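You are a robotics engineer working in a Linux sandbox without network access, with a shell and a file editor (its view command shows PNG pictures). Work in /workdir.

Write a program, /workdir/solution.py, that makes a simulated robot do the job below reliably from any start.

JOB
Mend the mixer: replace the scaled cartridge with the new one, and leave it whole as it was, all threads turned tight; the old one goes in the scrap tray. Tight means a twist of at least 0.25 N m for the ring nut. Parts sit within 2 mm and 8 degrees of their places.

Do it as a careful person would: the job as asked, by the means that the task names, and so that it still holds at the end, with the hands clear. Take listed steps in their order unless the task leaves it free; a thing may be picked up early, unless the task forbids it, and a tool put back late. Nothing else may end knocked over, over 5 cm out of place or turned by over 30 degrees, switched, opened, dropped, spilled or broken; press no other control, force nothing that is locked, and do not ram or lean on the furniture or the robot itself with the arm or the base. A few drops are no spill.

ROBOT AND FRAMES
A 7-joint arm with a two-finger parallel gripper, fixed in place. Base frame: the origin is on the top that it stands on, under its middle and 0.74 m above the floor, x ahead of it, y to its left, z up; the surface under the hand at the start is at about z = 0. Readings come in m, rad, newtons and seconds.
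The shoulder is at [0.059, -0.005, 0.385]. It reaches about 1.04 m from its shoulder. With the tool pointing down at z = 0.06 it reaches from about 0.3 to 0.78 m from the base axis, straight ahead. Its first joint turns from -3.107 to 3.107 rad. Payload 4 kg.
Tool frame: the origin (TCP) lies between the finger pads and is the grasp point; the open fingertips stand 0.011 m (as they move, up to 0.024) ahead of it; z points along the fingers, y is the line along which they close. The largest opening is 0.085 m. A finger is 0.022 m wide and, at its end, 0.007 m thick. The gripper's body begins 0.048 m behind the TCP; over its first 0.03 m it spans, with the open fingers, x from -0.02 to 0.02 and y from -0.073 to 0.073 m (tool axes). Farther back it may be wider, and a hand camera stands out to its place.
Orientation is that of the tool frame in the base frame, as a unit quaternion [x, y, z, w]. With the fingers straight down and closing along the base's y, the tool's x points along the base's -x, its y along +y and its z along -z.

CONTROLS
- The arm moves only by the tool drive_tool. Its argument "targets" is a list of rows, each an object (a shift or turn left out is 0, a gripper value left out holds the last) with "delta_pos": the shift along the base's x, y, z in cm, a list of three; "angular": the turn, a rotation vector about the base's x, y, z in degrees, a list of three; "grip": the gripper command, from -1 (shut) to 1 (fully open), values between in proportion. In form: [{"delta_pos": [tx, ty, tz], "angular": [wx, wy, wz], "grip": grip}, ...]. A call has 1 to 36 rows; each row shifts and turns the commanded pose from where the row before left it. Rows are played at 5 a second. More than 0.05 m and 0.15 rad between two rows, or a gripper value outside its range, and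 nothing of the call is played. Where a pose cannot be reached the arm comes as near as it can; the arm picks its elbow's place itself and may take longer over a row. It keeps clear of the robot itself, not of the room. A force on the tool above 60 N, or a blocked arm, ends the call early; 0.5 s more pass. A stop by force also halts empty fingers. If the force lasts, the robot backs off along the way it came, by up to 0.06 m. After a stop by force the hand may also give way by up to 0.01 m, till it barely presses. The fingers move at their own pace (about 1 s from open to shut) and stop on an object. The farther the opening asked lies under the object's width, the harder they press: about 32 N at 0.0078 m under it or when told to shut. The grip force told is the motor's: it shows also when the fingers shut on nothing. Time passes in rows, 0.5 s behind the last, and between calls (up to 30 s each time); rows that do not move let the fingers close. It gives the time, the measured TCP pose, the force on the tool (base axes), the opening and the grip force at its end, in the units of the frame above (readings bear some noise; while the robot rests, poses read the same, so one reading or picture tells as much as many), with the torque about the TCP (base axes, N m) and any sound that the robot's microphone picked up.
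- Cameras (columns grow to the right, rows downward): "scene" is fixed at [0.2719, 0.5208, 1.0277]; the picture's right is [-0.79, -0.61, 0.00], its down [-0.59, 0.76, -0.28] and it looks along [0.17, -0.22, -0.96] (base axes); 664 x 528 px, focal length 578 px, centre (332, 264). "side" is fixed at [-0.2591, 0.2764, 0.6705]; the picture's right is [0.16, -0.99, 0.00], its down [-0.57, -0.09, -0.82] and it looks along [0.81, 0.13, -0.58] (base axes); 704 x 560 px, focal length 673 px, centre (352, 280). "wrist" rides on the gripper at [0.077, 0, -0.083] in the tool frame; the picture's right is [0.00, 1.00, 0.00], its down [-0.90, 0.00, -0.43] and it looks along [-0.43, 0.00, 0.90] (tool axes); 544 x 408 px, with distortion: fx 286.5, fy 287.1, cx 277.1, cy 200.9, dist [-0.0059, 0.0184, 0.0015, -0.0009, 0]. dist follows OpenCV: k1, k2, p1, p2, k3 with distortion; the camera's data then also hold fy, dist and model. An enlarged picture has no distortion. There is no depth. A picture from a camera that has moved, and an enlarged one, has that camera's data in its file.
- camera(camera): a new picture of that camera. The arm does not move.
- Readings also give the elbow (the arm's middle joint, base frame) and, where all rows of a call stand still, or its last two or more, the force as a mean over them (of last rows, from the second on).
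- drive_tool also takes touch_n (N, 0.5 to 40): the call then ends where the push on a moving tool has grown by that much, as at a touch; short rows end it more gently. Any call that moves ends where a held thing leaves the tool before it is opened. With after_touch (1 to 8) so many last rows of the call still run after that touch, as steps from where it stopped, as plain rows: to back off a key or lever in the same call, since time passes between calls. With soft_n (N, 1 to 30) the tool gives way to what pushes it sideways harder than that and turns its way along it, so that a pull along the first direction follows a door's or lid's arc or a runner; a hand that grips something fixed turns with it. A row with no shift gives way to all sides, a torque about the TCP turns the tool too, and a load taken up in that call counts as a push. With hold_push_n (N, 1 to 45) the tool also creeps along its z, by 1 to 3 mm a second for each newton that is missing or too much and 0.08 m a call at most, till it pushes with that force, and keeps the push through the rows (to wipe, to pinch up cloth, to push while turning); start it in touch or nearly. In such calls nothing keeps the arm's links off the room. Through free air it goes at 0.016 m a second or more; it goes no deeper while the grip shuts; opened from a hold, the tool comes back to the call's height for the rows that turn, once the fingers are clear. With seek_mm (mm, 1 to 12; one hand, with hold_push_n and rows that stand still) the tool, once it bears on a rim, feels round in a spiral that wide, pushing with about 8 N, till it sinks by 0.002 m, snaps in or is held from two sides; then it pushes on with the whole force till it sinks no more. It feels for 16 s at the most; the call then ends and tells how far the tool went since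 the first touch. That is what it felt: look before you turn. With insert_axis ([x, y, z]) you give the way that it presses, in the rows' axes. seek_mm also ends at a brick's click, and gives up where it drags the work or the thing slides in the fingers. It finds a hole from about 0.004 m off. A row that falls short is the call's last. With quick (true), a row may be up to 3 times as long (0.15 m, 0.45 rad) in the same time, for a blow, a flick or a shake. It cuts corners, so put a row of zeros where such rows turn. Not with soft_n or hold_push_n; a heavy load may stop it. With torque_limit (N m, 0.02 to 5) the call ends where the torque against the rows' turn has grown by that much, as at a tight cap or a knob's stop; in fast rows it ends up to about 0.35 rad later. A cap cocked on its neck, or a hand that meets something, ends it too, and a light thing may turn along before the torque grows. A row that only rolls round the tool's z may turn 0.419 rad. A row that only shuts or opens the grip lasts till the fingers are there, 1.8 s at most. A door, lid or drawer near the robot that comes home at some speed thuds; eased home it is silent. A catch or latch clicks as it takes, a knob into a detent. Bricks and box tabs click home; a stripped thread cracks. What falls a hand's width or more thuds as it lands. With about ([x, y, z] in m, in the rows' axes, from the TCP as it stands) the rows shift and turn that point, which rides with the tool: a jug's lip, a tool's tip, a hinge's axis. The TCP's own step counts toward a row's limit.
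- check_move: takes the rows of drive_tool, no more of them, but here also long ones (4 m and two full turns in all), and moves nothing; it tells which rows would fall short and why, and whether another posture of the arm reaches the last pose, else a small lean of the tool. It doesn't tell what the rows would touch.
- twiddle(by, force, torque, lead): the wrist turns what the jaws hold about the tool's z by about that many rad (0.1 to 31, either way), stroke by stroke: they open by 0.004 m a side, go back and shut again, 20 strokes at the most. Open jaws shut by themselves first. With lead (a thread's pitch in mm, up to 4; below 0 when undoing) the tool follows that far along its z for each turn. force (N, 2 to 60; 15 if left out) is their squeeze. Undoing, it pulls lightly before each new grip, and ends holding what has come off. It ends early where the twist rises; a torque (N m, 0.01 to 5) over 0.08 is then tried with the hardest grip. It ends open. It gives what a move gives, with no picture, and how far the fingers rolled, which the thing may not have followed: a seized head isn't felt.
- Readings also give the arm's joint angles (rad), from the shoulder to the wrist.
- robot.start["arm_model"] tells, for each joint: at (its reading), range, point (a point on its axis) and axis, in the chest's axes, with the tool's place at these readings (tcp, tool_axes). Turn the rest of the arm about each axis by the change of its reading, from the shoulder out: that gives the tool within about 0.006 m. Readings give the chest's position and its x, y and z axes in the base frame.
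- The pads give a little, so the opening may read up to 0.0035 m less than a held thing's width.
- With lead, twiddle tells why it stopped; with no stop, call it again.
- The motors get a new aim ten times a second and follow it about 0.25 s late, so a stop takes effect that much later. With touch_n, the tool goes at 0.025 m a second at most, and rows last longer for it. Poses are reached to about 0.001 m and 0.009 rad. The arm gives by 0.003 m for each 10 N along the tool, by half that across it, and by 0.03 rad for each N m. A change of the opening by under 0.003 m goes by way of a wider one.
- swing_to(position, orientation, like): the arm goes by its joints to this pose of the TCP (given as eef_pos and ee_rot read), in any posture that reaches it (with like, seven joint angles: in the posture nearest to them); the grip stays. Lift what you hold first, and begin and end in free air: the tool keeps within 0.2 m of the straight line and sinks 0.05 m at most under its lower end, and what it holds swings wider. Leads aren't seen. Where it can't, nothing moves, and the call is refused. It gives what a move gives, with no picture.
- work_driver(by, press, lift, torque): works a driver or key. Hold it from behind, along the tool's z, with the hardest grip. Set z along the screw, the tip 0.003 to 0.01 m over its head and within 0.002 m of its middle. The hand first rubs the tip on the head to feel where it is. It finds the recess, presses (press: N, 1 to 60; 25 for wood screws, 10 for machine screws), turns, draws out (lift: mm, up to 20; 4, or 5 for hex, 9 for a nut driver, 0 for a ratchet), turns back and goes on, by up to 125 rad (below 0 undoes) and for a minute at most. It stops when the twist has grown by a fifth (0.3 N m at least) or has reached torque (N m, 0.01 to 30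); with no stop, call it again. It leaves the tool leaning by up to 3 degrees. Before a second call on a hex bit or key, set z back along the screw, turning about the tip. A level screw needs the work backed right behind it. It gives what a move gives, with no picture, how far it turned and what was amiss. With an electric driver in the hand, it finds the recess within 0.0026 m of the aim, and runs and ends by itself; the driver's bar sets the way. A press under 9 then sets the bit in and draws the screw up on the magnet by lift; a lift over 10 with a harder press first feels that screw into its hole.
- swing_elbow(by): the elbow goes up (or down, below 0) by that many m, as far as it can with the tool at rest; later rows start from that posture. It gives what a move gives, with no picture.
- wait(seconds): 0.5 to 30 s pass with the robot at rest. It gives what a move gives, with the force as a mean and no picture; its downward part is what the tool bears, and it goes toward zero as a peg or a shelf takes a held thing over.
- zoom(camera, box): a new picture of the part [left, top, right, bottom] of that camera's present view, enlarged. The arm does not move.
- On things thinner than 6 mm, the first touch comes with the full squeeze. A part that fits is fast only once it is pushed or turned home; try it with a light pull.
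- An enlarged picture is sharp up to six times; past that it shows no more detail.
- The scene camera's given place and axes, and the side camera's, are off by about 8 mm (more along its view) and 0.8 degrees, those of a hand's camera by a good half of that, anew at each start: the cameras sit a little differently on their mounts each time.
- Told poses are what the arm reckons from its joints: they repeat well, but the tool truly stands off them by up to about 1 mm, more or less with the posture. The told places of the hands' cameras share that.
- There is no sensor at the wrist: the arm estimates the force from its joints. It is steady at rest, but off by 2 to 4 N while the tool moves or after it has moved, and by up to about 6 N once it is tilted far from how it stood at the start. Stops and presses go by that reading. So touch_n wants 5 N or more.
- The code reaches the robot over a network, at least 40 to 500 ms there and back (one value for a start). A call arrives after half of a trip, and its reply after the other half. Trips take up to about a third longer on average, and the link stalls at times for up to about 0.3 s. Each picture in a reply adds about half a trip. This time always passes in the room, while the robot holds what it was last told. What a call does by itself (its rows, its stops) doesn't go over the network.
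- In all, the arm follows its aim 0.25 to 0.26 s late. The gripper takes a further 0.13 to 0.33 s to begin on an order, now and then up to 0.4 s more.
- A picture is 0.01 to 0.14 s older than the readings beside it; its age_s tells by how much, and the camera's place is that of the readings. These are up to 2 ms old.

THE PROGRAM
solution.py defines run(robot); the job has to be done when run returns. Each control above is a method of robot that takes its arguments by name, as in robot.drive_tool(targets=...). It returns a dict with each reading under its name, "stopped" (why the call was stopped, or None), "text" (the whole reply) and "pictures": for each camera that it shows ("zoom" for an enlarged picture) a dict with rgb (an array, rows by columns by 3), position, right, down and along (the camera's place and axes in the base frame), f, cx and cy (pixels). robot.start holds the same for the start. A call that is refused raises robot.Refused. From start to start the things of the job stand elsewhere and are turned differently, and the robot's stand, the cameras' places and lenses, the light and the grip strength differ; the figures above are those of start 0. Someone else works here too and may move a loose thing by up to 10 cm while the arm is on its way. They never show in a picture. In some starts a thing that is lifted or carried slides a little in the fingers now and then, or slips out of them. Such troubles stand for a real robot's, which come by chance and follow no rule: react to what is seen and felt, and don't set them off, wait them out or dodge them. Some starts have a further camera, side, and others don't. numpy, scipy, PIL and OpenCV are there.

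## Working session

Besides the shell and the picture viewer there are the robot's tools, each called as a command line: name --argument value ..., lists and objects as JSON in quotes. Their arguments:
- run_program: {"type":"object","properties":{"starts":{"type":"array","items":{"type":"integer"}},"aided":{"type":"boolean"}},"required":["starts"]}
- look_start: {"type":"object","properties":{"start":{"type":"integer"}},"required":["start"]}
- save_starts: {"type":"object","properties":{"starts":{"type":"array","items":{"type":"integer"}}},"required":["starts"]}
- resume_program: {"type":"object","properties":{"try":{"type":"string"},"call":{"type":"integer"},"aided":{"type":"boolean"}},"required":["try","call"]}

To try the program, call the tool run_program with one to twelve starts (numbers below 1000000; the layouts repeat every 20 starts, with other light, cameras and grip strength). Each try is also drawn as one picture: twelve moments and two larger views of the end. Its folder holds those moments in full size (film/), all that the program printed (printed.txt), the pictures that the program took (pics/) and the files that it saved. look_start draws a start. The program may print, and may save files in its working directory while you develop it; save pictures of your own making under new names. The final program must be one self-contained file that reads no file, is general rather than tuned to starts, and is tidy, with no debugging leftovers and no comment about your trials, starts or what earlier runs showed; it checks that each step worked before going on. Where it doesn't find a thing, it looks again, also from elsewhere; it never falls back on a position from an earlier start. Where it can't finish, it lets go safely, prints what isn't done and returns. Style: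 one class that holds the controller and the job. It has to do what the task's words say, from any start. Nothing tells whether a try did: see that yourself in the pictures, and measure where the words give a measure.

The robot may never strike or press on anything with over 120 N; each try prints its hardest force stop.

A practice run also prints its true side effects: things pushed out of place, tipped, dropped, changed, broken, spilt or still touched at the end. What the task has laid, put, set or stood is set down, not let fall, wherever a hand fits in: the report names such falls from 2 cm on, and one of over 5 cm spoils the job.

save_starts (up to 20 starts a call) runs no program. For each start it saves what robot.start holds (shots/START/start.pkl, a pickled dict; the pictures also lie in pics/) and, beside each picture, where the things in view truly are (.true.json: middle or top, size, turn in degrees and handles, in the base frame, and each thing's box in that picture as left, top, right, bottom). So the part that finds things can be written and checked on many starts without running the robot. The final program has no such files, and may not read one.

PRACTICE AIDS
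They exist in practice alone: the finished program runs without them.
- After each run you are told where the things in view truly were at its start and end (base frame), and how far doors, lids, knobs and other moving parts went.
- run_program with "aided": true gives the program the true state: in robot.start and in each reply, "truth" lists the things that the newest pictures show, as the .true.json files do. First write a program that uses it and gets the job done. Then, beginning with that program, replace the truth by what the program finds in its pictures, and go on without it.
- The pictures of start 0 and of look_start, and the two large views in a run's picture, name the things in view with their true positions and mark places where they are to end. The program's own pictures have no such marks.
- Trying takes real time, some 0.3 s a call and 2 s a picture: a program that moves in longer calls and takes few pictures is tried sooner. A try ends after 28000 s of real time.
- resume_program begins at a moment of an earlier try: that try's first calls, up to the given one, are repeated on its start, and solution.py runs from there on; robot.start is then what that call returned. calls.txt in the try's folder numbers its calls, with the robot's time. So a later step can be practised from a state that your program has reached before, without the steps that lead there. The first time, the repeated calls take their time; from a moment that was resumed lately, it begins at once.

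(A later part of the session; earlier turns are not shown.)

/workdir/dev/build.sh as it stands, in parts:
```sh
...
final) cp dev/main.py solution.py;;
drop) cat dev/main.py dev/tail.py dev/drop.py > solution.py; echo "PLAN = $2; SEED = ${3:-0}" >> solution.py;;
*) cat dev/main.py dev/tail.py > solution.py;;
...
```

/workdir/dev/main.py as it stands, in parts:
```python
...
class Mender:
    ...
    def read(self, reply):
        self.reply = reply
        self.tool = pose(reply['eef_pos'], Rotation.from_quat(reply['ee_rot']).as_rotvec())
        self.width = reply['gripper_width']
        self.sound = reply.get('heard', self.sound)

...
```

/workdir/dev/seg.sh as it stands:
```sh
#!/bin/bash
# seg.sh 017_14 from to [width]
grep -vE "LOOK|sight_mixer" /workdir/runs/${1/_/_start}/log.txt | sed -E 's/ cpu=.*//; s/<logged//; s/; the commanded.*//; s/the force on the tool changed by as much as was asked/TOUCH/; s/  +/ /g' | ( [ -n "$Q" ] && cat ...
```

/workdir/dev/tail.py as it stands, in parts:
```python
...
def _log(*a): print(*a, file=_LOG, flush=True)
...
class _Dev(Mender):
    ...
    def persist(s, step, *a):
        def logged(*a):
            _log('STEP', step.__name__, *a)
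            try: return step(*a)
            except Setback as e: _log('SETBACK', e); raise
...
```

run_program --starts '[1,2]' --aided true

```text
start 1: the program ran to its end; ended at 1002 s after 487 calls; force stops 0; side effects: mixer old cartridge is still touched; mixer lever was dropped, not set down; picture: runs/018_start1/film.png
truly, at the start (base frame, m): new cartridge middle [0.3, 0.04, 0.04], turned -171.0 degrees; tap lever middle [0.45, -0.007, 0.146], turned 180.0 degrees; dome cover middle [0.45, -0.04, 0.114], turned 180.0 degrees; mixer scrap top [0.72, 0.0, 0.004], turned 180.0 degrees
truly, at the end (base frame, m): new cartridge middle [0.51, 0.211, 0.04], turned -91.0 degrees; tap lever middle [0.723, 0.115, 0.016], turned -87.0 degrees; ring nut middle [0.45, -0.04, 0.11], turned -61.0 degrees; dome cover middle [0.62, 0.105, 0.016], turned -96.0 degrees; scaled cartridge middle [0.449, -0.039, 0.115], turned 177.0 degrees; mixer scrap top [0.721, -0.001, 0.004], turned -180.0 degrees; leaflet middle [0.36, -0.293, 0.133], turned 169.0 degrees; scrap tray middle [0.721, -0.001, 0.018], turned -180.0 degrees
RECOVERED new True calls 36-67 tilt now 0
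Trying again: the new cartridge is no longer where it was.
Trying again: the new cartridge is no longer where it was.
RECOVERED new True calls 81-145 tilt now 0
Trying again: the lever is no longer where it was.
Trying again: the lever is no longer where it was.
RECOVERED lever True calls 193-320 tilt now 0
Trying again: the arm did not get there (out of reach).
Trying again: the arm did not get there (out of reach).
Trying again: the arm did not get there (out of reach).
Trying again: the arm did not get there (out of reach).
Trying again: the arm did not get there (out of reach).
RECOVERED lever False calls 335-364 tilt now 118
Trying again: the dome cover is no longer where it was.
Trying again: the arm did not get there (out of reach).
Trying again: the arm did not get there (out of reach).
Trying again: the arm did not get there (out of reach).
Trying again: the arm did not get there (out of reach).
RECOVERED dome False calls 404-449 tilt now 180
Trying again: the arm did not get there (out of reach).
Trying again: the ring nut slipped out.
Trying again: the arm did not get there (out of reach).
Trying again: the ring nut slipped out.
Trying again: the arm did not get there (out of reach).
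CRASH go()
    ~~~~~~~~~~~^^
  File "solution.py", line 1207, in let_go
    self.move(raised(self.aim, .165 - foot), .005)
    ~~~~~~~~~^^^^^^^^^^^^^^^^^^^^^^^^^^^^^^^^^^^^^
  File "solution.py", line 737, in move
    stop = self.drive(rows[i:i + 36], **limit)
  File "solution.py", line 699, in drive
    raise Setback(f'the {THINGS[name].title} slipped out')
<run_path>.Setback: the ring nut slipped out

start 2: the program ran to its end; ended at 269 s after 213 calls; force stops 0; side effects: none; picture: runs/018_start2/film.png
truly, at the start (base frame, m): new cartridge middle [0.003, -0.229, 0.04], turned 134.0 degrees; tap lever middle [0.043, -0.4, 0.146], turned 90.0 degrees; dome cover middle [0.01, -0.4, 0.114], turned 90.0 degrees; mixer scrap top [0.05, -0.67, 0.004], turned 90.0 degrees; scrap tray middle [0.05, -0.67, 0.018], turned 90.0 degrees
truly, at the end (base frame, m): new cartridge middle [0.021, -0.495, 0.021], turned -27.0 degrees; tap lever middle [0.043, -0.4, 0.146], turned 90.0 degrees; dome cover middle [0.01, -0.4, 0.114], turned 90.0 degrees; mixer scrap top [0.05, -0.67, 0.004], turned 90.0 degrees; leaflet middle [-0.201, -0.31, 0.133], turned 91.0 degrees; scrap tray middle [0.05, -0.67, 0.018], turned 90.0 degrees
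RECOVERED new True calls 43-93 tilt now 0
Trying again: the arm did not get there (out of reach).
Trying again: the arm did not get there (stopped in row 13: the arm was blocked (upper arm on something outside); the commanded pose is now the measured one).
Trying again: the arm did not get there (out of reach).
Trying again: the arm did not get there (out of reach).
Trying again: the arm did not get there (out of reach).
Trying again: the arm did not get there (out of reach).
Trying again: the arm did not get there (out of reach).
RECOVERED new False calls 156-172 tilt now 83
Trying again: the arm did not get there (out of reach).
Trying again: the arm did not get there (out of reach).
Trying again: the arm did not get there (out of reach).
Trying again: the arm did not get there (out of reach).
Trying again: the arm did not get there (out of reach).
CRASH ^^^^^^^^^^^^^^^^^^^^^^^^^^^^^^^^^^^^^^^^
  File "solution.py", line 764, in hop
    self.move(level(goal), .025 if self.held else .04, opening=opening)
    ~~~~~~~~~^^^^^^^^^^^^^^^^^^^^^^^^^^^^^^^^^^^^^^^^^^^^^^^^^^^^^^^^^^
  File "solution.py", line 741, in move
    raise Setback(f"the arm did not get there ({stop or 'out of reach'})")
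<run_path>.Setback: the arm did not get there (out of reach)
```

```bash
cd /workdir; sed -i 's/if (\$1+0>0) n=\$1; if (n>=a/if ($1+0>0) n=$1; if (n>=a/' dev/seg.sh; Q=1 dev/seg.sh 018_1 36 110 200 | sed -E 's/ t=[0-9.]+//; s/ Tz=\S+//; s/ F=\[[^]]*\]//'
```

```text
36 drop<cycle p=[0.5517 0.1244 0.1872] psi=75.5 lean=38.7 w=0.0805 q=[-0.42 0.79 -0.43 1.84 -0.71 0.59 2.05] 
DROPPED new 36
STEP set_up new [array([[ 0.0018, -1. , 0. , 0.4489],
 [ 1. , 0.0018, 0. , -0.0399],
 [ 0. , 0. , 1. , 0.075 ],
 [ 0. , 0. , 0. , 1. ]])]
37 hop<look_out<search p=[0.551 0.1246 0.2997] psi=75.5 lean=38.4 w=0.0805 q=[-0.39 0.56 -0.36 1.75 -0.65 0.85 1.84] 
38 hop<look_out<search p=[0.5501 0.1243 0.3006] psi=45.6 lean=0.2 w=0.0805 q=[ 0.4 0.55 0.24 1.47 -0.14 1.13 0.66] 
39 settle<hop<look_out p=[0.5511 0.1244 0.2993] psi=45.6 lean=0.0 w=0.0805 q=[ 0.39 0.56 0.24 1.46 -0.14 1.15 0.67] 
 FIT 41 recognise<spot<search ['new'] score=0.238 at=[0.5329 0.2388 0.0176] d=[-0.7 0. -0.6] [0. 1.3 0. ] err=[-0.7 -0.3 0.6] yaw=90 tilt=90.0/90
42 hop<look_out<examine p=[0.4962 0.2533 0.2994] psi=45.6 lean=-0.0 w=0.0805 q=[ 0.65 0.55 0.21 1.47 -0.12 1.14 0.38] 
43 hop<look_out<examine p=[0.4969 0.2526 0.1692] psi=45.6 lean=-0.0 w=0.0805 q=[ 0.64 0.73 0.19 1.62 -0.18 0.81 0.43] 
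 FIT 44 recognise<examine<examine ['new'] score=0.241 at=[0.5324 0.2383 0.0176] d=[ 1.5 0. -0.5] [0. 1. 0.] err=[-1.1 -0.6 0.6] yaw=90 tilt=90.0/90
45 hop<look_out<examine p=[0.4964 0.2529 0.1693] psi=-14.4 lean=0.1 w=0.0805 q=[ 0.81 0.76 0.48 1.64 -0.44 0.85 -0.4 ] 
 FIT 46 recognise<examine<examine ['new'] score=0.231 at=[0.5324 0.2389 0.0176] d=[0.4 0. 0.3] [0. 1.3 0. ] err=[-1.2 -0.2 0.6] yaw=90 tilt=90.0/90
 FIT 44 examine<examine<search ['new'] score=0.252 at=[0.5328 0.2389 0.0187] d=[ 0. 1.1 -0.5] [ 0.1 -0.1 -11. ] err=[-0.9 -0.4 1.7] yaw=90 tilt=90.1/90
EXAMINE new [0.4963 0.2527 0.0176] True true [0.497, 0.253, 0.017] 90
TURN new 90->0 w=0.0352 lean=60 effort=4.4 clear=0.0948
47 hop<grasp<set_up p=[0.5055 0.2493 0.1697] psi=-21.1 lean=59.9 w=0.0532 q=[ 1.78 1.35 1.17 2.05 -0.51 0.15 -1.11] 
48 hop<grasp<set_up p=[0.5052 0.2489 0.1096] psi=-21.0 lean=59.9 w=0.0532 q=[ 1.77 1.49 1.08 2. -0.58 0.12 -1.18] 
49 hop<grasp<set_up p=[0.5051 0.2492 0.058 ] psi=-21.0 lean=59.9 w=0.0532 q=[ 1.76 1.6 1.03 1.94 -0.64 0.11 -1.23] 
 FIT 50 confirm<grasp<set_up ['new'] score=0.236 at=[0.5324 0.2393 0.0176] d=[-0.6 0. 0.2] [0. 0.3 0. ] err=[-1.3 0.1 0.6] yaw=90 tilt=90.0/90
51 grasp<set_up p=[0.5051 0.2501 0.0231] psi=-21.1 lean=59.9 w=0.0532 q=[ 1.76 1.69 1.01 1.88 -0.67 0.13 -1.28] 
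 FIT 52 confirm<grasp<set_up ['new'] score=0.245 at=[0.5322 0.2395 0.0176] d=[-0.1 0. 0.2] [0. 0. 0.] err=[-1.5 0.2 0.6] yaw=90 tilt=90.0/90
53 set_fingers<take_hold<grasp p=[0.505 0.2501 0.0231] psi=-21.0 lean=59.8 w=0.0343 q=[ 1.76 1.69 1.01 1.88 -0.67 0.12 -1.28] 
54 set_up<cycle p=[0.5049 0.2497 0.053 ] psi=-21.0 lean=59.8 w=0.0343 q=[ 1.76 1.61 1.03 1.93 -0.65 0.11 -1.24] 
55 hop<lower<set_up p=[0.5051 0.2493 0.1338] psi=-21.1 lean=59.9 w=0.0343 q=[ 1.77 1.43 1.11 2.03 -0.57 0.12 -1.14] 
56 hop<lower<set_up p=[0.5487 0.1594 0.1326] psi=29.7 lean=-30.2 w=0.0343 q=[ 0.34 1.18 -0.07 0.87 0.14 1.61 0.11] 
57 hop<lower<set_up p=[0.5495 0.1594 0.114 ] psi=29.6 lean=-30.1 w=0.0343 q=[ 0.34 1.21 -0.07 0.87 0.14 1.58 0.1 ] 
58 hop<lower<set_up p=[0.549 0.1595 0.0735] psi=29.7 lean=-30.2 w=0.0343 q=[ 0.34 1.27 -0.07 0.86 0.14 1.53 0.1 ] 
 FIT 59 check_hold<lower<set_up ['new'] score=0.233 at=[0.5422 0.1562 0.044 ] d=[-0.4 -1.6 -0.8] [ 1.1 -0.1 0.1] err=[-2.4 -1.3 0.1] yaw=45 tilt=1.0/0
60 lower<set_up p=[0.551 0.1604 0.0412] psi=29.8 lean=-31.1 w=0.0343 q=[ 0.34 1.35 -0.06 0.8 0.14 1.54 0.1 ] 
61 lower<set_up p=[0.5516 0.1604 0.0306] psi=29.7 lean=-31.0 w=0.0343 q=[ 0.34 1.37 -0.06 0.78 0.14 1.53 0.11] stopped in row 8: TOUCH
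62 set_fingers<release<lower p=[0.5516 0.1603 0.0305] psi=29.7 lean=-31.0 w=0.0564 q=[ 0.34 1.37 -0.06 0.78 0.14 1.53 0.11] 
63 lower<set_up p=[0.5729 0.1732 0.0731] psi=29.7 lean=-31.0 w=0.0564 q=[ 0.35 1.38 -0.06 0.62 0.13 1.69 0.12] 
64 hop<look_out<search p=[0.5727 0.173 0.2105] psi=29.7 lean=-31.0 w=0.0564 q=[ 0.35 1.19 -0.06 0.58 0.13 1.9 0.14] 
65 hop<look_out<search p=[0.5437 0.157 0.2097] psi=29.8 lean=-0.1 w=0.0564 q=[ 0.08 0.71 -0.39 1.55 0.31 0.94 -0.04] 
 FIT 66 recognise<search<locate ['new'] score=0.302 at=[ 0.5451 0.1571 -0. ] d=[-0.2 0.2 0. ] [ 0. 0. -0.5] err=[-1.9 0.3 -0.9] yaw=179 tilt=0.0/0
 FIT 67 confirm<locate<set_up ['new'] score=0.322 at=[ 0.5451 0.1571 -0. ] d=[0. 0. 0.] [0. 0. 0.] err=[-1.9 0.3 -0.9] yaw=179 tilt=0.0/0
RECOVERED new True calls 36-67 tilt now 0
STEP drop new Generator(PCG64)
68 hop<look_out<search p=[0.5451 0.1565 0.2098] psi=29.8 lean=-0.2 w=0.0564 q=[ 0.08 0.72 -0.38 1.55 0.31 0.94 -0.04] 
 FIT 69 recognise<search<locate ['new'] score=0.304 at=[ 0.5453 0.1572 -0. ] d=[-1.2 -0.1 0. ] [ 0. 0. -0.4] err=[-1.7 0.4 -0.9] yaw=180 tilt=0.0/0
 FIT 70 confirm<locate<set_up ['new'] score=0.324 at=[ 0.5453 0.1572 -0. ] d=[0. 0. 0.] [ 0. 0. -0.] err=[-1.7 0.4 -0.9] yaw=180 tilt=0.0/0
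71 hop<grasp<pick p=[0.5443 0.1573 0.2101] psi=-15.3 lean=-0.2 w=0.0343 q=[ 0.21 0.69 -0.16 1.55 0.13 0.92 -0.69] 
72 hop<grasp<pick p=[0.5443 0.1571 0.1167] psi=-15.2 lean=-0.2 w=0.0343 q=[ 0.23 0.84 -0.13 1.62 0.15 0.7 -0.7 ] 
 FIT 73 confirm<grasp<pick ['new'] score=0.349 at=[ 0.5447 0.1579 -0. ] d=[-0.6 -0.8 0. ] [ 0. 0. -0.4] err=[-2.4 0.7 -0.9] yaw=-1 tilt=0.0/0
74 grasp<pick<drop p=[0.5442 0.1574 0.0815] psi=-15.7 lean=-0.1 w=0.0343 q=[ 0.23 0.9 -0.13 1.63 0.18 0.62 -0.73] 
 FIT 75 confirm<grasp<pick ['new'] score=0.340 at=[ 0.5445 0.1579 -0. ] d=[ 0. -0.2 0. ] [0. 0. 0.5] err=[-2.6 0.7 -0.9] yaw=-0 tilt=0.0/0
76 set_fingers<take_hold<grasp p=[0.5443 0.1574 0.082 ] psi=-15.7 lean=-0.1 w=0.0092 q=[ 0.23 0.9 -0.13 1.63 0.18 0.62 -0.73] 
77 pick<drop p=[0.5438 0.1582 0.1118] psi=-15.7 lean=-0.1 w=0.0092 q=[ 0.23 0.85 -0.14 1.62 0.17 0.69 -0.72] 
78 hop<drop p=[0.5437 0.1574 0.1845] psi=-15.7 lean=-0.1 w=0.0092 q=[ 0.22 0.72 -0.16 1.58 0.14 0.85 -0.7 ] 
79 hop<drop p=[0.2557 0.1706 0.1844] psi=-23.9 lean=-5.6 w=0.0092 q=[ 0.43 0.37 -0.23 2.36 -0.01 0.47 -1.05] 
80 set_fingers<drop p=[0.2558 0.1705 0.1839] psi=-24.3 lean=-5.7 w=0.0807 q=[ 0.43 0.37 -0.23 2.36 -0.01 0.47 -1.06] ['heard: thud']
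81 drop<cycle p=[0.2558 0.1705 0.1839] psi=-24.3 lean=-5.7 w=0.0807 q=[ 0.43 0.37 -0.23 2.36 -0.01 0.47 -1.06] 
DROPPED new 81
STEP set_up new [array([[ 0.0018, -1. , 0. , 0.4489],
 [ 1. , 0.0018, 0. , -0.0399],
 [ 0. , 0. , 1. , 0.075 ],
 [ 0. , 0. , 0. , 1. ]])]
82 hop<look_out<search p=[0.255 0.171 0.3006] psi=-24.3 lean=-5.6 w=0.0807 q=[ 0.37 0.07 -0.26 2.17 -0.08 0.94 -1. ] 
83 hop<look_out<search p=[0.2556 0.1705 0.2996] psi=-24.4 lean=0.1 w=0.0807 q=[ 0.43 0.04 -0.29 2.2 0.02 0.9 -1.16] 
 FIT 85 recognise<spot<search ['new'] score=0.252 at=[0.2481 0.227 0.0176] d=[3.3 0. 0.5] [-0. -3.3 -0. ] err=[-1.1 -1.1 0.6] yaw=-90 tilt=90.0/90
86 hop<look_out<examine p=[0.2341 0.2647 0.2999] psi=-24.2 lean=0.1 w=0.0807 q=[ 0.64 0.18 -0.39 2.05 0.09 0.92 -1.51] 
87 hop<look_out<examine p=[0.2342 0.2641 0.1702] psi=-24.2 lean=0.0 w=0.0807 q=[ 0.78 0.47 -0.27 2.24 0.28 0.46 -1.69] 
 FIT 88 recognise<examine<examine ['new'] score=0.241 at=[0.2478 0.2277 0.0176] d=[ 3.2 0. -0.1] [ 0. -3.2 -0. ] err=[-1.4 -0.5 0.6] yaw=-90 tilt=90.0/90
89 hop<look_out<examine p=[0.2344 0.264 0.17 ] psi=35.7 lean=-0.2 w=0.0807 q=[ 0.56 0.53 -0.57 2.23 0.57 0.53 -0.95] 
 FIT 90 recognise<examine<examine ['new'] score=0.223 at=[0.2481 0.2271 0.0176] d=[ 1.9 0. -1.1] [-0. -2.8 -0. ] err=[-1.4 -1.2 0.6] yaw=-89 tilt=90.0/90
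 FIT 88 examine<examine<search ['new'] score=0.265 at=[0.2484 0.2273 0.0202] d=[-0.3 2.6 0.1] [ 0.5 -0.5 -8.9] err=[-0.7 -0.8 2.9] yaw=-90 tilt=90.4/90
EXAMINE new [0.2349 0.2639 0.0176] True true [0.236, 0.265, 0.017] 90
TURN new 90->0 w=0.0352 lean=-40 effort=5.3 clear=0.1667
91 hop<grasp<set_up p=[0.2338 0.2631 0.1697] psi=109.4 lean=-39.9 w=0.0537 q=[ 0.98 0.92 -0.66 1.85 0.83 1.41 -0.29] 
92 hop<grasp<set_up p=[0.2335 0.2618 0.1192] psi=109.3 lean=-40.0 w=0.0537 q=[ 1. 1.04 -0.63 1.84 0.9 1.35 -0.36] 
93 hop<grasp<set_up p=[0.2338 0.2626 0.0683] psi=109.3 lean=-39.9 w=0.0537 q=[ 1.03 1.14 -0.57 1.82 0.96 1.27 -0.41] 
 FIT 94 confirm<grasp<set_up ['new'] score=0.203 at=[0.2471 0.2306 0.0202] d=[0.1 0. 3.5] [-0. 0.3 -0. ] err=[-2.1 2.4 2.9] yaw=-90 tilt=90.4/90
95 grasp<set_up p=[0.2319 0.2654 0.0326] psi=109.3 lean=-39.9 w=0.0537 q=[ 1.06 1.22 -0.54 1.78 0.99 1.23 -0.43] 
 FIT 96 confirm<grasp<set_up ['new'] score=0.173 at=[0.2473 0.2281 0.0202] d=[ 0.6 0.1 -2.4] [ 0.1 -0.5 0. ] err=[-1.6 0. 2.9] yaw=-90 tilt=90.4/90
SETBACK the new cartridge is no longer where it was
97 set_fingers<let_go<cycle p=[0.2319 0.2655 0.0329] psi=109.3 lean=-39.9 w=0.0707 q=[ 1.06 1.22 -0.54 1.79 0.99 1.23 -0.43] 
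98 let_go<cycle<<module> p=[0.2322 0.2657 0.2003] psi=109.2 lean=-39.7 w=0.0707 q=[ 0.96 0.87 -0.7 1.83 0.79 1.47 -0.26] 
STEP set_up new [array([[ 0.0018, -1. , 0. , 0.4489],
 [ 1. , 0.0018, 0. , -0.0399],
 [ 0. , 0. , 1. , 0.075 ],
 [ 0. , 0. , 0. , 1. ]])]
99 hop<look_out<search p=[0.2323 0.2652 0.3005] psi=109.3 lean=-39.9 w=0.0707 q=[ 0.92 0.68 -0.77 1.75 0.68 1.66 -0.1 ] 
100 hop<look_out<search p=[0.2334 0.2672 0.3001] psi=79.4 lean=0.0 w=0.0707 q=[ 0.21 0.29 -0.96 2.04 0.3 0.96 0.06] 
 FIT 102 recognise<spot<search ['new'] score=0.199 at=[0.2478 0.2273 0.0176] d=[-2.4 0. -2.1] [0. 3. 0.] err=[-0.6 -0.6 0.6] yaw=-91 tilt=90.0/90
103 hop<look_out<examine p=[0.235 0.2648 0.2997] psi=79.5 lean=0.0 w=0.0707 q=[ 0.2 0.29 -0.96 2.04 0.29 0.96 0.08] 
104 hop<look_out<examine p=[0.2347 0.2646 0.1702] psi=79.4 lean=-0.1 w=0.0707 q=[ 0.5 0.55 -0.65 2.23 0.65 0.55 -0.26] 
 FIT 105 recognise<examine<examine ['new'] score=0.208 at=[0.2484 0.2266 0.0176] d=[ 2.8 0. -0.8] [ 0. -2.8 -0. ] err=[-1. -1.6 0.6] yaw=-89 tilt=90.0/90
106 hop<look_out<examine p=[0.2349 0.2643 0.1697] psi=19.5 lean=-0.1 w=0.0707 q=[ 0.7 0.49 -0.37 2.24 0.38 0.48 -1.03] 
 FIT 107 recognise<examine<examine ['new'] score=0.259 at=[0.2477 0.2272 0.0176] d=[3.2 0. 0.1] [-0. -3.3 -0. ] err=[-1.5 -0.9 0.6] yaw=-90 tilt=90.0/90
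 FIT 105 examine<examine<search ['new'] score=0.266 at=[0.2483 0.2273 0.0204] d=[-0.2 2.8 0.8] [ 0.7 -0.4 -9. ] err=[-0.8 -0.8 2.8] yaw=-90 tilt=90.7/90
EXAMINE new [0.2354 0.2644 0.0176] True true [0.236, 0.265, 0.017] 90
TURN new 91->0 w=0.0352 lean=-41 effort=5.4 clear=0.1661
108 hop<grasp<set_up p=[0.2338 0.2625 0.1697] psi=109.5 lean=-40.0 w=0.0537 q=[ 1.03 0.89 -0.57 1.85 0.78 1.36 -0.24] 
109 hop<grasp<set_up p=[0.2334 0.2624 0.1199] psi=109.4 lean=-40.4 w=0.0537 q=[ 1.07 1. -0.52 1.84 0.84 1.29 -0.3 ] 
110 hop<grasp<set_up p=[0.2337 0.2624 0.0679] psi=109.3 lean=-40.2 w=0.0537 q=[ 1.08 1.12 -0.49 1.82 0.91 1.22 -0.36] 
```

```bash
cd /workdir; python3 - <<'E'
s=open('dev/tail.py').read()
s=s.replace("_log('STEP', step.__name__, *a)","_log('STEP', step.__name__, *a[:1])")
open('dev/tail.py','w').write(s)
E
cat > dev/sq.sh <<'E'
#!/bin/bash
Q=1 /workdir/dev/seg.sh $1 $2 $3 ${4:-330} | grep -vE '^ \[|^$' | sed -E 's/ t=[0-9.]+//; s/ Tz=\S+//; s/ F=\[[^]]*\]//; s/ d=\[[^]]*\] \[[^]]*\]//; s/<(cycle|set_up|<module>|search|locate)//g; s/\[array.*//'
E
chmod +x dev/sq.sh; dev/sq.sh 018_1 335 356; echo; dev/sq.sh 018_2 93 160 | grep -v "FIT" | tail -42
```

```text
335 drop p=[0.3827 0.0774 0.1863] psi=-45.5 lean=-3.0 w=0.0799 q=[ 0.2 0.44 0.01 2.17 -0.1 0.56 -0.9 ] 
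DROPPED lever 335
STEP set_up lever 
336 hop<look_out p=[0.383 0.0772 0.3008] psi=-45.7 lean=-3.0 w=0.0799 q=[ 0.22 0.21 0.04 2. -0.06 0.96 -0.94] 
337 hop<look_out p=[0.3826 0.0775 0.3003] psi=-45.7 lean=-0.1 w=0.0799 q=[ 0.26 0.19 0.03 2.03 -0.01 0.92 -1.01] 
 FIT 339 recognise<spot ['lever'] score=0.260 at=[0.3572 0.135 0.031 ] err=[-1.6 -0.6 -0.5] yaw=-179 tilt=180.0/180
 FIT 340 recognise<spot ['lever'] score=0.124 at=[ 0.3992 -0.0731 0.0233] err=[ 33.6 -208.1 2.7] yaw=166 tilt=90.0/180
 FIT 341 recognise<spot ['lever'] score=0.263 at=[0.3572 0.135 0.031 ] err=[-1.6 -0.6 -0.5] yaw=-179 tilt=180.0/180
 FIT 342 recognise<spot ['lever'] score=0.147 at=[ 0.3911 -0.0155 0.0233] err=[ 74.5 -166.8 2.7] yaw=74 tilt=90.0/180
 FIT 343 recognise<spot ['lever'] score=0.253 at=[0.3565 0.1353 0.031 ] err=[-2. -0.2 -0.5] yaw=-179 tilt=180.0/180
344 hop<look_out<examine p=[0.3468 0.1667 0.3004] psi=-45.6 lean=0.3 w=0.0799 q=[ 0.48 0.19 -0.06 2.02 0.02 0.92 -1.34] 
345 hop<look_out<examine p=[0.347 0.1675 0.1699] psi=-45.6 lean=0.2 w=0.0799 q=[ 0.5 0.47 -0.04 2.2 0.04 0.46 -1.37] 
346 settle<hop<look_out p=[0.3472 0.1662 0.1704] psi=-45.6 lean=0.2 w=0.0799 q=[ 0.5 0.47 -0.04 2.21 0.04 0.46 -1.36] 
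 FIT 347 recognise<examine<examine ['lever'] score=0.228 at=[0.3576 0.1349 0.031 ] err=[-0.4 -0.5 -0.5] yaw=180 tilt=180.0/180
348 hop<look_out<examine p=[0.3471 0.1659 0.1706] psi=14.4 lean=0.0 w=0.0799 q=[ 0.28 0.5 -0.32 2.2 0.32 0.49 -0.6 ] 
 FIT 349 recognise<examine<examine ['lever'] score=0.243 at=[0.3564 0.1353 0.031 ] err=[-1.8 -0.2 -0.5] yaw=-180 tilt=180.0/180
 FIT 347 examine<examine ['lever'] score=0.249 at=[0.3561 0.1353 0.0295] err=[-2.2 -0.5 -2.5] yaw=-179 tilt=179.2/180
EXAMINE lever [0.3474 0.1664 0.0155] True true [0.349, 0.167, 0.016] 180
TURN lever 180->90 w=0.047 lean=-30 effort=17.8 clear=0.0079
350 hop<grasp p=[0.3572 0.1354 0.17 ] psi=16.5 lean=-30.2 w=0.0651 q=[ 0.12 0.82 -0.41 1.72 0.21 1.19 -0.33] 
351 hop<grasp p=[0.3575 0.1354 0.1099] psi=16.5 lean=-30.4 w=0.0651 q=[ 0.14 0.94 -0.37 1.72 0.24 1.07 -0.34] 
352 hop<grasp p=[0.3577 0.1349 0.0711] psi=16.5 lean=-30.2 w=0.0651 q=[ 0.16 1.01 -0.35 1.72 0.26 1. -0.34] 
 FIT 353 confirm<grasp ['lever'] score=0.259 at=[0.3569 0.1354 0.031 ] err=[-1.3 -0.1 -0.5] yaw=-180 tilt=180.0/180
354 grasp p=[0.3587 0.1354 0.0356] psi=16.1 lean=-30.2 w=0.0651 q=[ 0.17 1.09 -0.32 1.7 0.28 0.94 -0.35] 
 FIT 355 confirm<grasp ['lever'] score=0.207 at=[0.3557 0.1353 0.031 ] err=[-2.5 -0.1 -0.5] yaw=-180 tilt=180.0/180
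356 set_fingers<take_hold<grasp p=[0.3581 0.1352 0.0358] psi=16.1 lean=-30.2 w=0.0467 q=[ 0.16 1.09 -0.34 1.7 0.29 0.94 -0.36] 

117 hop<look_out p=[ 0.1826 -0.5249 0.2101] psi=-90.2 lean=0.1 w=0.0699 q=[-1.93 1.22 -1.44 1.43 -1.95 -1.49 2.11] 
118 hop<look_out p=[ 0.1844 -0.5262 0.2101] psi=-90.2 lean=0.3 w=0.0699 q=[-1.92 1.21 -1.43 1.42 -1.94 -1.49 2.11] 
121 hop<grasp<pick p=[ 0.1835 -0.5257 0.2098] psi=-90.2 lean=0.3 w=0.034 q=[-1.92 1.21 -1.43 1.42 -1.94 -1.49 2.11] 
122 hop<grasp<pick p=[ 0.1833 -0.5256 0.1165] psi=-90.2 lean=0.2 w=0.034 q=[-1.92 1.35 -1.34 1.48 -1.82 -1.36 2.06] 
124 grasp<pick<drop p=[ 0.1831 -0.526 0.0815] psi=-90.2 lean=0.2 w=0.034 q=[-1.92 1.4 -1.31 1.49 -1.76 -1.32 2.04] 
126 set_fingers<take_hold<grasp p=[ 0.183 -0.5261 0.0818] psi=-90.6 lean=0.3 w=0.0092 q=[-1.92 1.4 -1.31 1.49 -1.76 -1.32 2.03] 
127 pick<drop p=[ 0.1828 -0.5257 0.1123] psi=-90.6 lean=0.3 w=0.0092 q=[-1.92 1.35 -1.33 1.49 -1.81 -1.35 2.05] 
128 hop<drop p=[ 0.1823 -0.5263 0.1997] psi=-90.6 lean=0.3 w=0.0092 q=[-1.93 1.23 -1.42 1.43 -1.93 -1.48 2.1 ] 
129 hop<drop p=[ 0.1919 -0.2872 0.2176] psi=-5.5 lean=34.4 w=0.0092 q=[-2.41 1.72 -2.1 2.4 -1.77 -1.44 3.06] stopped in row 13: the arm was blocked (upper arm on something outside)
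SETBACK the arm did not get there (stopped in row 13: the arm was blocked (upper arm on something outside)
130 hop<lower<let_go p=[ 0.1843 -0.5258 0.2177] psi=-90.5 lean=0.3 w=0.0092 q=[-1.92 1.37 -1.7 1.42 -1.74 -1.72 2.04] ['the upper arm leant on something, up to 5 N', 'hardest press of base, trunk or arm so far: 47 N', 'stops so far: 1']
131 hop<lower<let_go p=[ 0.1837 -0.526 0.1672] psi=-90.4 lean=0.5 w=0.0092 q=[-1.93 1.45 -1.66 1.46 -1.67 -1.66 2.02] ['hardest press of base, trunk or arm so far: 47 N', 'stops so far: 1']
132 hop<lower<let_go p=[ 0.1837 -0.5263 0.1271] psi=-90.4 lean=0.5 w=0.0092 q=[-1.93 1.52 -1.62 1.48 -1.61 -1.62 2.01] ['hardest press of base, trunk or arm so far: 47 N', 'stops so far: 1']
134 lower<let_go p=[ 0.1833 -0.5265 0.0935] psi=-90.4 lean=0.5 w=0.0092 q=[-1.93 1.56 -1.57 1.49 -1.58 -1.57 2.01] ['hardest press of base, trunk or arm so far: 47 N', 'stops so far: 1']
135 lower<let_go p=[ 0.1836 -0.5268 0.0817] psi=-90.4 lean=0.3 w=0.0087 q=[-1.93 1.58 -1.56 1.49 -1.56 -1.56 2.01] stopped in row 10: TOUCH
136 set_fingers<release<lower p=[ 0.1835 -0.5269 0.0817] psi=-90.4 lean=0.5 w=0.0308 q=[-1.93 1.58 -1.56 1.49 -1.56 -1.56 2.01] ['hardest press of base, trunk or arm so far: 47 N', 'stops so far: 1']
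137 lower<let_go p=[ 0.1834 -0.5261 0.132 ] psi=-90.4 lean=0.5 w=0.0308 q=[-1.93 1.5 -1.61 1.48 -1.63 -1.61 2.01] ['hardest press of base, trunk or arm so far: 47 N', 'stops so far: 1']
138 set_fingers<let_go p=[ 0.1831 -0.5263 0.1318] psi=-90.4 lean=0.5 w=0.0699 q=[-1.93 1.5 -1.61 1.48 -1.63 -1.61 2.01] ['hardest press of base, trunk or arm so far: 47 N', 'stops so far: 1']
139 let_go p=[ 0.1836 -0.5257 0.2001] psi=-90.4 lean=0.5 w=0.0699 q=[-1.92 1.4 -1.68 1.44 -1.72 -1.69 2.03] ['hardest press of base, trunk or arm so far: 47 N', 'stops so far: 1']
STEP drop new Generator(PCG64)
140 hop<look_out p=[ 0.1832 -0.5264 0.2103] psi=-90.4 lean=0.5 w=0.0699 q=[-1.92 1.38 -1.68 1.42 -1.74 -1.7 2.04] ['hardest press of base, trunk or arm so far: 47 N', 'stops so far: 1']
141 hop<look_out p=[ 0.1831 -0.5264 0.2102] psi=-90.4 lean=0.5 w=0.0699 q=[-1.92 1.38 -1.68 1.42 -1.74 -1.7 2.04] ['hardest press of base, trunk or arm so far: 47 N', 'stops so far: 1']
144 hop<grasp<pick p=[ 0.1831 -0.5265 0.2101] psi=-90.4 lean=0.0 w=0.034 q=[-1.92 1.38 -1.68 1.41 -1.74 -1.71 2.05] ['hardest press of base, trunk or arm so far: 47 N', 'stops so far: 1']
145 hop<grasp<pick p=[ 0.1828 -0.5259 0.1167] psi=-90.4 lean=-0.1 w=0.034 q=[-1.93 1.53 -1.6 1.48 -1.61 -1.61 2.02] ['hardest press of base, trunk or arm so far: 47 N', 'stops so far: 1']
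147 grasp<pick<drop p=[ 0.1826 -0.5264 0.0818] psi=-90.9 lean=-0.1 w=0.034 q=[-1.93 1.57 -1.55 1.48 -1.57 -1.55 2.01] ['hardest press of base, trunk or arm so far: 47 N', 'stops so far: 1']
149 set_fingers<take_hold<grasp p=[ 0.1831 -0.5262 0.0817] psi=-90.9 lean=-0.1 w=0.0092 q=[-1.93 1.57 -1.55 1.48 -1.57 -1.55 2. ] ['hardest press of base, trunk or arm so far: 47 N', 'stops so far: 1']
150 pick<drop p=[ 0.1831 -0.5264 0.1122] psi=-90.9 lean=0.1 w=0.0092 q=[-1.93 1.53 -1.59 1.48 -1.61 -1.59 2.01] ['hardest press of base, trunk or arm so far: 47 N', 'stops so far: 1']
151 hop<drop p=[ 0.1825 -0.5264 0.1894] psi=-90.9 lean=-0.0 w=0.0092 q=[-1.92 1.42 -1.67 1.44 -1.71 -1.69 2.03] ['hardest press of base, trunk or arm so far: 47 N', 'stops so far: 1']
152 hop<drop p=[ 0.0878 -0.5313 0.1889] psi=-56.7 lean=-27.5 w=0.0092 q=[-1.76 1.37 -1.32 0.87 -1.93 -1.99 3.06] ['hardest press of base, trunk or arm so far: 47 N', 'stops so far: 1']
153 hop<drop p=[ 0.0882 -0.5305 0.1692] psi=-56.8 lean=-27.4 w=0.0092 q=[-1.76 1.39 -1.31 0.89 -1.92 -1.96 3.05] ['hardest press of base, trunk or arm so far: 47 N', 'stops so far: 1']
154 hop<drop p=[ 0.088 -0.5304 0.1585] psi=-56.8 lean=-27.6 w=0.0092 q=[-1.76 1.41 -1.3 0.9 -1.91 -1.94 3.05] ['hardest press of base, trunk or arm so far: 47 N', 'stops so far: 1']
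155 set_fingers<drop p=[ 0.0879 -0.5305 0.1587] psi=-56.9 lean=-27.4 w=0.0807 q=[-1.76 1.41 -1.3 0.9 -1.91 -1.94 3.05] ['hardest press of base, trunk or arm so far: 47 N', 'stops so far: 1']
156 drop p=[ 0.0879 -0.5305 0.1587] psi=-56.9 lean=-27.4 w=0.0807 q=[-1.76 1.41 -1.3 0.9 -1.91 -1.94 3.05] ['hardest press of base, trunk or arm so far: 47 N', 'stops so far: 1']
DROPPED new 156
STEP set_up new 
157 hop<look_out p=[ 0.0881 -0.5296 0.2293] psi=-56.9 lean=-27.2 w=0.0807 q=[-1.75 1.32 -1.36 0.85 -1.93 -2.05 3.07] ['out of reach, approached as far as the arm can: row 3 (row 3: joint 6, 7 at its end (1 is at the shoulder); short by 0.036 m and 0.0 rad)', 'hardest press of base, trun
SETBACK the arm did not get there (out of reach)
158 set_fingers<let_go p=[ 0.088 -0.5294 0.2288] psi=-56.9 lean=-27.2 w=0.0807 q=[-1.75 1.32 -1.36 0.85 -1.93 -2.05 3.07] ['hardest press of base, trunk or arm so far: 47 N', 'stops so far: 1']
159 let_go p=[ 0.088 -0.5294 0.2289] psi=-56.9 lean=-27.2 w=0.0807 q=[-1.75 1.32 -1.36 0.85 -1.93 -2.05 3.07] ['hardest press of base, trunk or arm so far: 47 N', 'stops so far: 1']
STEP set_up new 
160 hop<look_out p=[ 0.0884 -0.527 0.2405] psi=-57.4 lean=-26.6 w=0.0807 q=[-1.76 1.3 -1.36 0.86 -1.95 -2.06 3.05] ['out of reach, approached as far as the arm can: row 1 (row 1: joint 6, 7 at its end (1 is at the shoulder); short by 0.024 m and 0.0 rad)', 'hardest press of base, trun
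SETBACK the arm did not get there (out of reach)
```

```bash
cd /workdir; dev/sq.sh 018_1 356 362 260; echo; dev/sq.sh 018_1 193 320 | grep -vE "^[0-9]+ (hop|settle)|recognise<spot" | sed -E 's/ q=\[[^]]*\]//' | cut -c1-150
```

```text
356 set_fingers<take_hold<grasp p=[0.3581 0.1352 0.0358] psi=16.1 lean=-30.2 w=0.0467 q=[ 0.16 1.09 -0.34 1.7 0.29 0.94 -0.36] 
357 set_up p=[0.358 0.1358 0.0662] psi=16.1 lean=-30.2 w=0.0467 q=[ 0.16 1.02 -0.35 1.72 0.27 0.99 -0.36] 
358 hop<lower p=[0.3582 0.1355 0.1453] psi=16.1 lean=-30.2 w=0.0467 q=[ 0.13 0.86 -0.39 1.72 0.22 1.14 -0.34] 
359 hop<lower p=[0.3428 0.2148 0.1451] psi=63.3 lean=27.1 w=0.0467 q=[ 0.08 0.63 -0.39 2.53 0.28 -0.35 0.46] ['out of reach, approached as far as the arm can: row 10 (row 10: joint 4 at its end (1 is at the shoulder); 
SETBACK the arm did not get there (out of reach)
360 hop<lower<let_go p=[0.3428 0.2171 0.1453] psi=64.3 lean=28.1 w=0.0467 q=[-0.03 0.68 -0.53 2.52 0.08 -0.35 0.7 ] ['out of reach, approached as far as the arm can: row 1 (row 1: joint 4 at its end (1 is at the shoulder); sh
361 hop<lower<let_go p=[0.3424 0.2178 0.1456] psi=64.8 lean=28.7 w=0.0467 q=[-0.14 0.74 -0.67 2.53 -0.19 -0.37 1. ] ['out of reach, approached as far as the arm can: row 1 (row 1: joint 4 at its end (1 is at the shoulder); s
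362 hop<lower<let_go p=[0.3428 0.2194 0.1462] psi=65.7 lean=29.5 w=0.0467 q=[-0.2 0.78 -0.75 2.52 -0.3 -0.38 1.15] ['out of reach, approached as far as the arm can: row 1 (row 1: joint 4 at its end (1 is at the shoulder); sh

193 drop p=[0.3551 0.0999 0.1829] psi=85.3 lean=26.5 w=0.0799 
DROPPED lever 193
STEP set_up lever 
 FIT 200 recognise<examine<examine ['lever'] score=0.252 at=[0.4032 0.1536 0.031 ] err=[-1.9 -0.6 -0.5] yaw=-180 tilt=180.0/180
 FIT 202 recognise<examine<examine ['lever'] score=0.240 at=[0.4035 0.1536 0.031 ] err=[-2. -0.4 -0.5] yaw=-179 tilt=180.0/180
 FIT 200 examine<examine ['lever'] score=0.254 at=[0.4025 0.1528 0.0296] err=[-2.3 -1. -0.7] yaw=180 tilt=177.9/180
EXAMINE lever [0.418 0.183 0.0155] True true [0.419, 0.184, 0.016] 180
TURN lever 180->90 w=0.047 lean=-30 effort=18.1 clear=0.0325
 FIT 206 confirm<grasp ['lever'] score=0.248 at=[0.4051 0.1529 0.031 ] err=[-0.4 -1.2 -0.5] yaw=-179 tilt=180.0/180
207 grasp p=[0.4004 0.1551 0.0333] psi=155.8 lean=-30.4 w=0.0651 
 FIT 208 confirm<grasp ['lever'] score=0.208 at=[0.4087 0.1515 0.031 ] err=[ 1.1 -1.7 -0.5] yaw=-175 tilt=180.0/180
209 set_fingers<take_hold<grasp p=[0.4002 0.1548 0.0336] psi=155.5 lean=-30.4 w=0.0467 
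210 set_up p=[0.4003 0.1546 0.0637] psi=155.5 lean=-30.3 w=0.0467 
 FIT 215 check_hold<lower ['lever'] score=0.207 at=[0.3228 0.2623 0.0699] err=[-1.2 -1.6 0.1] yaw=-97 tilt=90.0/90
216 lower p=[0.3243 0.2608 0.0444] psi=90.6 lean=59.2 w=0.0467 
217 lower p=[0.3243 0.2607 0.0286] psi=90.6 lean=59.5 w=0.0467 stopped in row 12: TOUCH
218 set_fingers<release<lower p=[0.3243 0.2607 0.0286] psi=90.6 lean=59.0 w=0.0691 
219 lower p=[0.3268 0.2174 0.0541] psi=90.6 lean=59.0 w=0.0691 
 FIT 222 recognise ['lever'] score=0.148 at=[0.3239 0.2619 0.0233] err=[-1.5 -0.9 -0.3] yaw=-90 tilt=90.0/90
 FIT 233 recognise<examine<examine ['lever'] score=0.184 at=[ 0.4351 0.0112 -0. ] err=[ 110. -266.9 -3.5] yaw=-90 tilt=0.0/90
 FIT 236 recognise<examine<examine ['lever'] score=0.210 at=[0.4459 0.0067 0. ] err=[ 120.8 -271.4 -3.5] yaw=-90 tilt=0.0/90
 FIT 233 examine<examine ['lever'] score=0.191 at=[0.4452 0.0096 0.0293] err=[ 119.7 -271.1 -5.8] yaw=-90 tilt=169.5/90
EXAMINE lever [0.4781 0.0205 0.0117] True true [0.358, 0.278, 0.019] 90
TURN lever 169->180 w=0.047 lean=-20 effort=28.0 clear=0.0018
 FIT 240 confirm<grasp ['lever'] score=0.000 at=[0.4452 0.0096 0.0293] err=[ 119.7 -271.1 -5.8] yaw=-90 tilt=169.5/90
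SETBACK the lever is no longer where it was
241 set_fingers<let_go p=[0.4456 0.0056 0.0693] psi=90.4 lean=-21.1 w=0.0699 
242 let_go p=[0.4451 0.0054 0.2003] psi=90.5 lean=-20.9 w=0.0699 
STEP set_up lever 
 FIT 253 recognise<examine<examine ['lever'] score=0.170 at=[0.4425 0.0101 0. ] err=[ 117.4 -268. -3.5] yaw=-90 tilt=0.0/90
 FIT 256 recognise<examine<examine ['lever'] score=0.213 at=[0.4457 0.0058 0. ] err=[ 120.5 -272.3 -3.5] yaw=-90 tilt=0.0/90
 FIT 253 examine<examine ['lever'] score=0.228 at=[0.4441 0.0095 0.0286] err=[ 118.8 -270.8 -6.1] yaw=-90 tilt=171.3/90
EXAMINE lever [0.4777 0.0057 0.0155] True true [0.358, 0.278, 0.019] 90
TURN lever 171->180 w=0.047 lean=-19 effort=27.6 clear=0.0004
 FIT 260 confirm<grasp ['lever'] score=0.138 at=[0.4456 0.0095 0.0286] err=[ 120.3 -270.5 -6.1] yaw=-89 tilt=171.3/90
SETBACK the lever is no longer where it was
261 set_fingers<let_go p=[0.4441 0.0091 0.0673] psi=90.5 lean=-19.1 w=0.0699 
262 let_go p=[0.4441 0.009 0.2005] psi=90.5 lean=-19.0 w=0.0699 
STEP set_up lever 
 FIT 273 recognise<examine<examine ['lever'] score=0.163 at=[0.4422 0.0098 0. ] err=[ 117. -268.2 -3.5] yaw=-90 tilt=0.0/90
 FIT 276 recognise<examine<examine ['lever'] score=0.206 at=[0.4456 0.0057 0. ] err=[ 120.5 -272.4 -3.5] yaw=-90 tilt=0.0/90
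 FIT 273 examine<examine ['lever'] score=0.164 at=[0.4441 0.0049 0.0346] err=[ 119. -272.5 0.1] yaw=-90 tilt=177.5/90
EXAMINE lever [0.4776 0.0054 0.0155] False true [0.358, 0.278, 0.019] 90
 FIT 285 recognise<examine<examine ['lever'] score=0.157 at=[0.3232 0.2627 0.0233] err=[-2. -0.3 -0.3] yaw=-91 tilt=90.0/90
 FIT 287 recognise<examine<examine ['lever'] score=0.174 at=[0.3241 0.2618 0.0233] err=[-1.4 -0.7 -0.3] yaw=-90 tilt=90.0/90
 FIT 285 examine<examine ['lever'] score=0.174 at=[0.3237 0.2614 0.0223] err=[-2. -1.1 -2.6] yaw=-90 tilt=92.2/90
EXAMINE lever [0.3626 0.2992 0.0155] True true [0.358, 0.278, 0.019] 90
TURN lever 90->30 w=0.047 lean=0 effort=8.6 clear=0.0893
 FIT 291 confirm<grasp ['lever'] score=0.199 at=[0.3241 0.2608 0.0233] err=[-1.6 -1.3 -0.3] yaw=-89 tilt=90.0/90
292 grasp p=[0.3256 0.2668 0.0345] psi=90.7 lean=-0.5 w=0.0651 
 FIT 293 confirm<grasp ['lever'] score=0.233 at=[0.3239 0.2605 0.0233] err=[-1.7 -1.6 -0.3] yaw=-89 tilt=90.0/90
294 set_fingers<take_hold<grasp p=[0.3256 0.2669 0.0346] psi=90.7 lean=-0.4 w=0.0467 
295 set_up p=[0.3256 0.2667 0.0647] psi=90.7 lean=-0.5 w=0.0467 
 FIT 300 check_hold<lower ['lever'] score=0.266 at=[0.6482 0.2653 0.0569] err=[-1.8 -1. -0.9] yaw=0 tilt=31.1/30
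301 lower p=[0.6494 0.2595 0.0345] psi=89.8 lean=59.2 w=0.0467 
302 lower p=[0.6501 0.2595 0.0214] psi=89.6 lean=59.3 w=0.0467 stopped in row 9: TOUCH
303 set_fingers<release<lower p=[0.6501 0.2595 0.0212] psi=89.6 lean=59.3 w=0.0689 
304 lower p=[0.6488 0.2166 0.0474] psi=89.8 lean=59.3 w=0.0689 
 FIT 307 recognise ['lever'] score=0.218 at=[0.6501 0.2626 0. ] err=[-2. -1.4 -0.5] yaw=-0 tilt=0.0/0
 FIT 318 recognise<examine<examine ['lever'] score=0.208 at=[0.6498 0.2626 0. ] err=[-2.4 -1.4 -0.5] yaw=-0 tilt=0.0/0
 FIT 320 recognise<examine<examine ['lever'] score=0.189 at=[ 0.6504 0.2648 -0. ] err=[-1.7 0.7 -0.5] yaw=-0 tilt=0.0/0
 FIT 318 examine<examine ['lever'] score=0.193 at=[ 0.6506 0.2646 -0.0011] err=[-1.7 -0.6 -1.3] yaw=-0 tilt=3.4/0
EXAMINE lever [0.6835 0.2648 0.0155] True true [0.685, 0.264, 0.016] 0
RECOVERED lever True calls 193-320 tilt now 0
STEP drop lever Generator(PCG64)
```

```bash
cd /workdir; OMP_NUM_THREADS=1 python3 dev/ov.py pics/o.png 3 600 018_1:236 018_1:256 018_1:222 018_1:285 018_1:287 018_1:291 018_1:202 018_1:208 018_1:300; dev/sq.sh 018_1 404 425 | grep -vE "^[0-9]+ (hop|settle)" | sed -E 's/ q=\[[^]]*\]//' | cut -c1-150
```

```text
404 drop p=[0.5119 0.1458 0.1907] psi=-31.6 lean=24.2 w=0.0799 
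DROPPED dome 404
STEP set_up dome 
 FIT 408 recognise<spot ['dome'] score=0.231 at=[0.6188 0.1046 0.032 ] err=[-1.2 -0.4 0. ] yaw=-174 tilt=180.0/180
 FIT 409 recognise<spot ['dome'] score=0.083 at=[0.5122 0.2007 0. ] err=[-107.8 95.7 0. ] yaw=-174 tilt=0.0/180
 FIT 410 recognise<spot ['dome'] score=0.093 at=[ 0.505 -0.0067 0.0261] err=[ -99. -111.2 10.1] yaw=-82 tilt=90.0/180
 FIT 411 recognise<spot ['dome'] score=0.229 at=[0.6189 0.1046 0.032 ] err=[-1.1 -0.4 0. ] yaw=-174 tilt=180.0/180
 FIT 412 recognise<spot ['dome'] score=0.114 at=[ 0.4033 -0.0082 0.0261] err=[-217.3 -97.2 10.1] yaw=8 tilt=90.0/180
 FIT 415 recognise<examine<examine ['dome'] score=0.236 at=[0.6181 0.1055 0.032 ] err=[-1.9 0.5 0. ] yaw=-174 tilt=180.0/180
 FIT 417 recognise<examine<examine ['dome'] score=0.206 at=[0.6179 0.1045 0.032 ] err=[-2.1 -0.5 0. ] yaw=-174 tilt=180.0/180
 FIT 415 examine<examine ['dome'] score=0.210 at=[0.6186 0.105 0.0342] err=[-1.4 0. 2.2] yaw=-174 tilt=179.9/180
EXAMINE dome [0.6188 0.1046 0.016 ] True true [0.62, 0.105, 0.016] 180
TURN dome 180->90 w=0.0524 lean=50 effort=16.5 clear=0.0183
 FIT 421 confirm<grasp ['dome'] score=0.146 at=[0.6174 0.1055 0.0342] err=[-2.6 0.5 2.2] yaw=-174 tilt=179.9/180
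SETBACK the dome cover is no longer where it was
422 set_fingers<let_go p=[0.6142 0.1054 0.0596] psi=-0.1 lean=49.7 w=0.0707 
423 let_go p=[0.6139 0.1055 0.1998] psi=-0.1 lean=49.7 w=0.0707 
STEP set_up dome 
```

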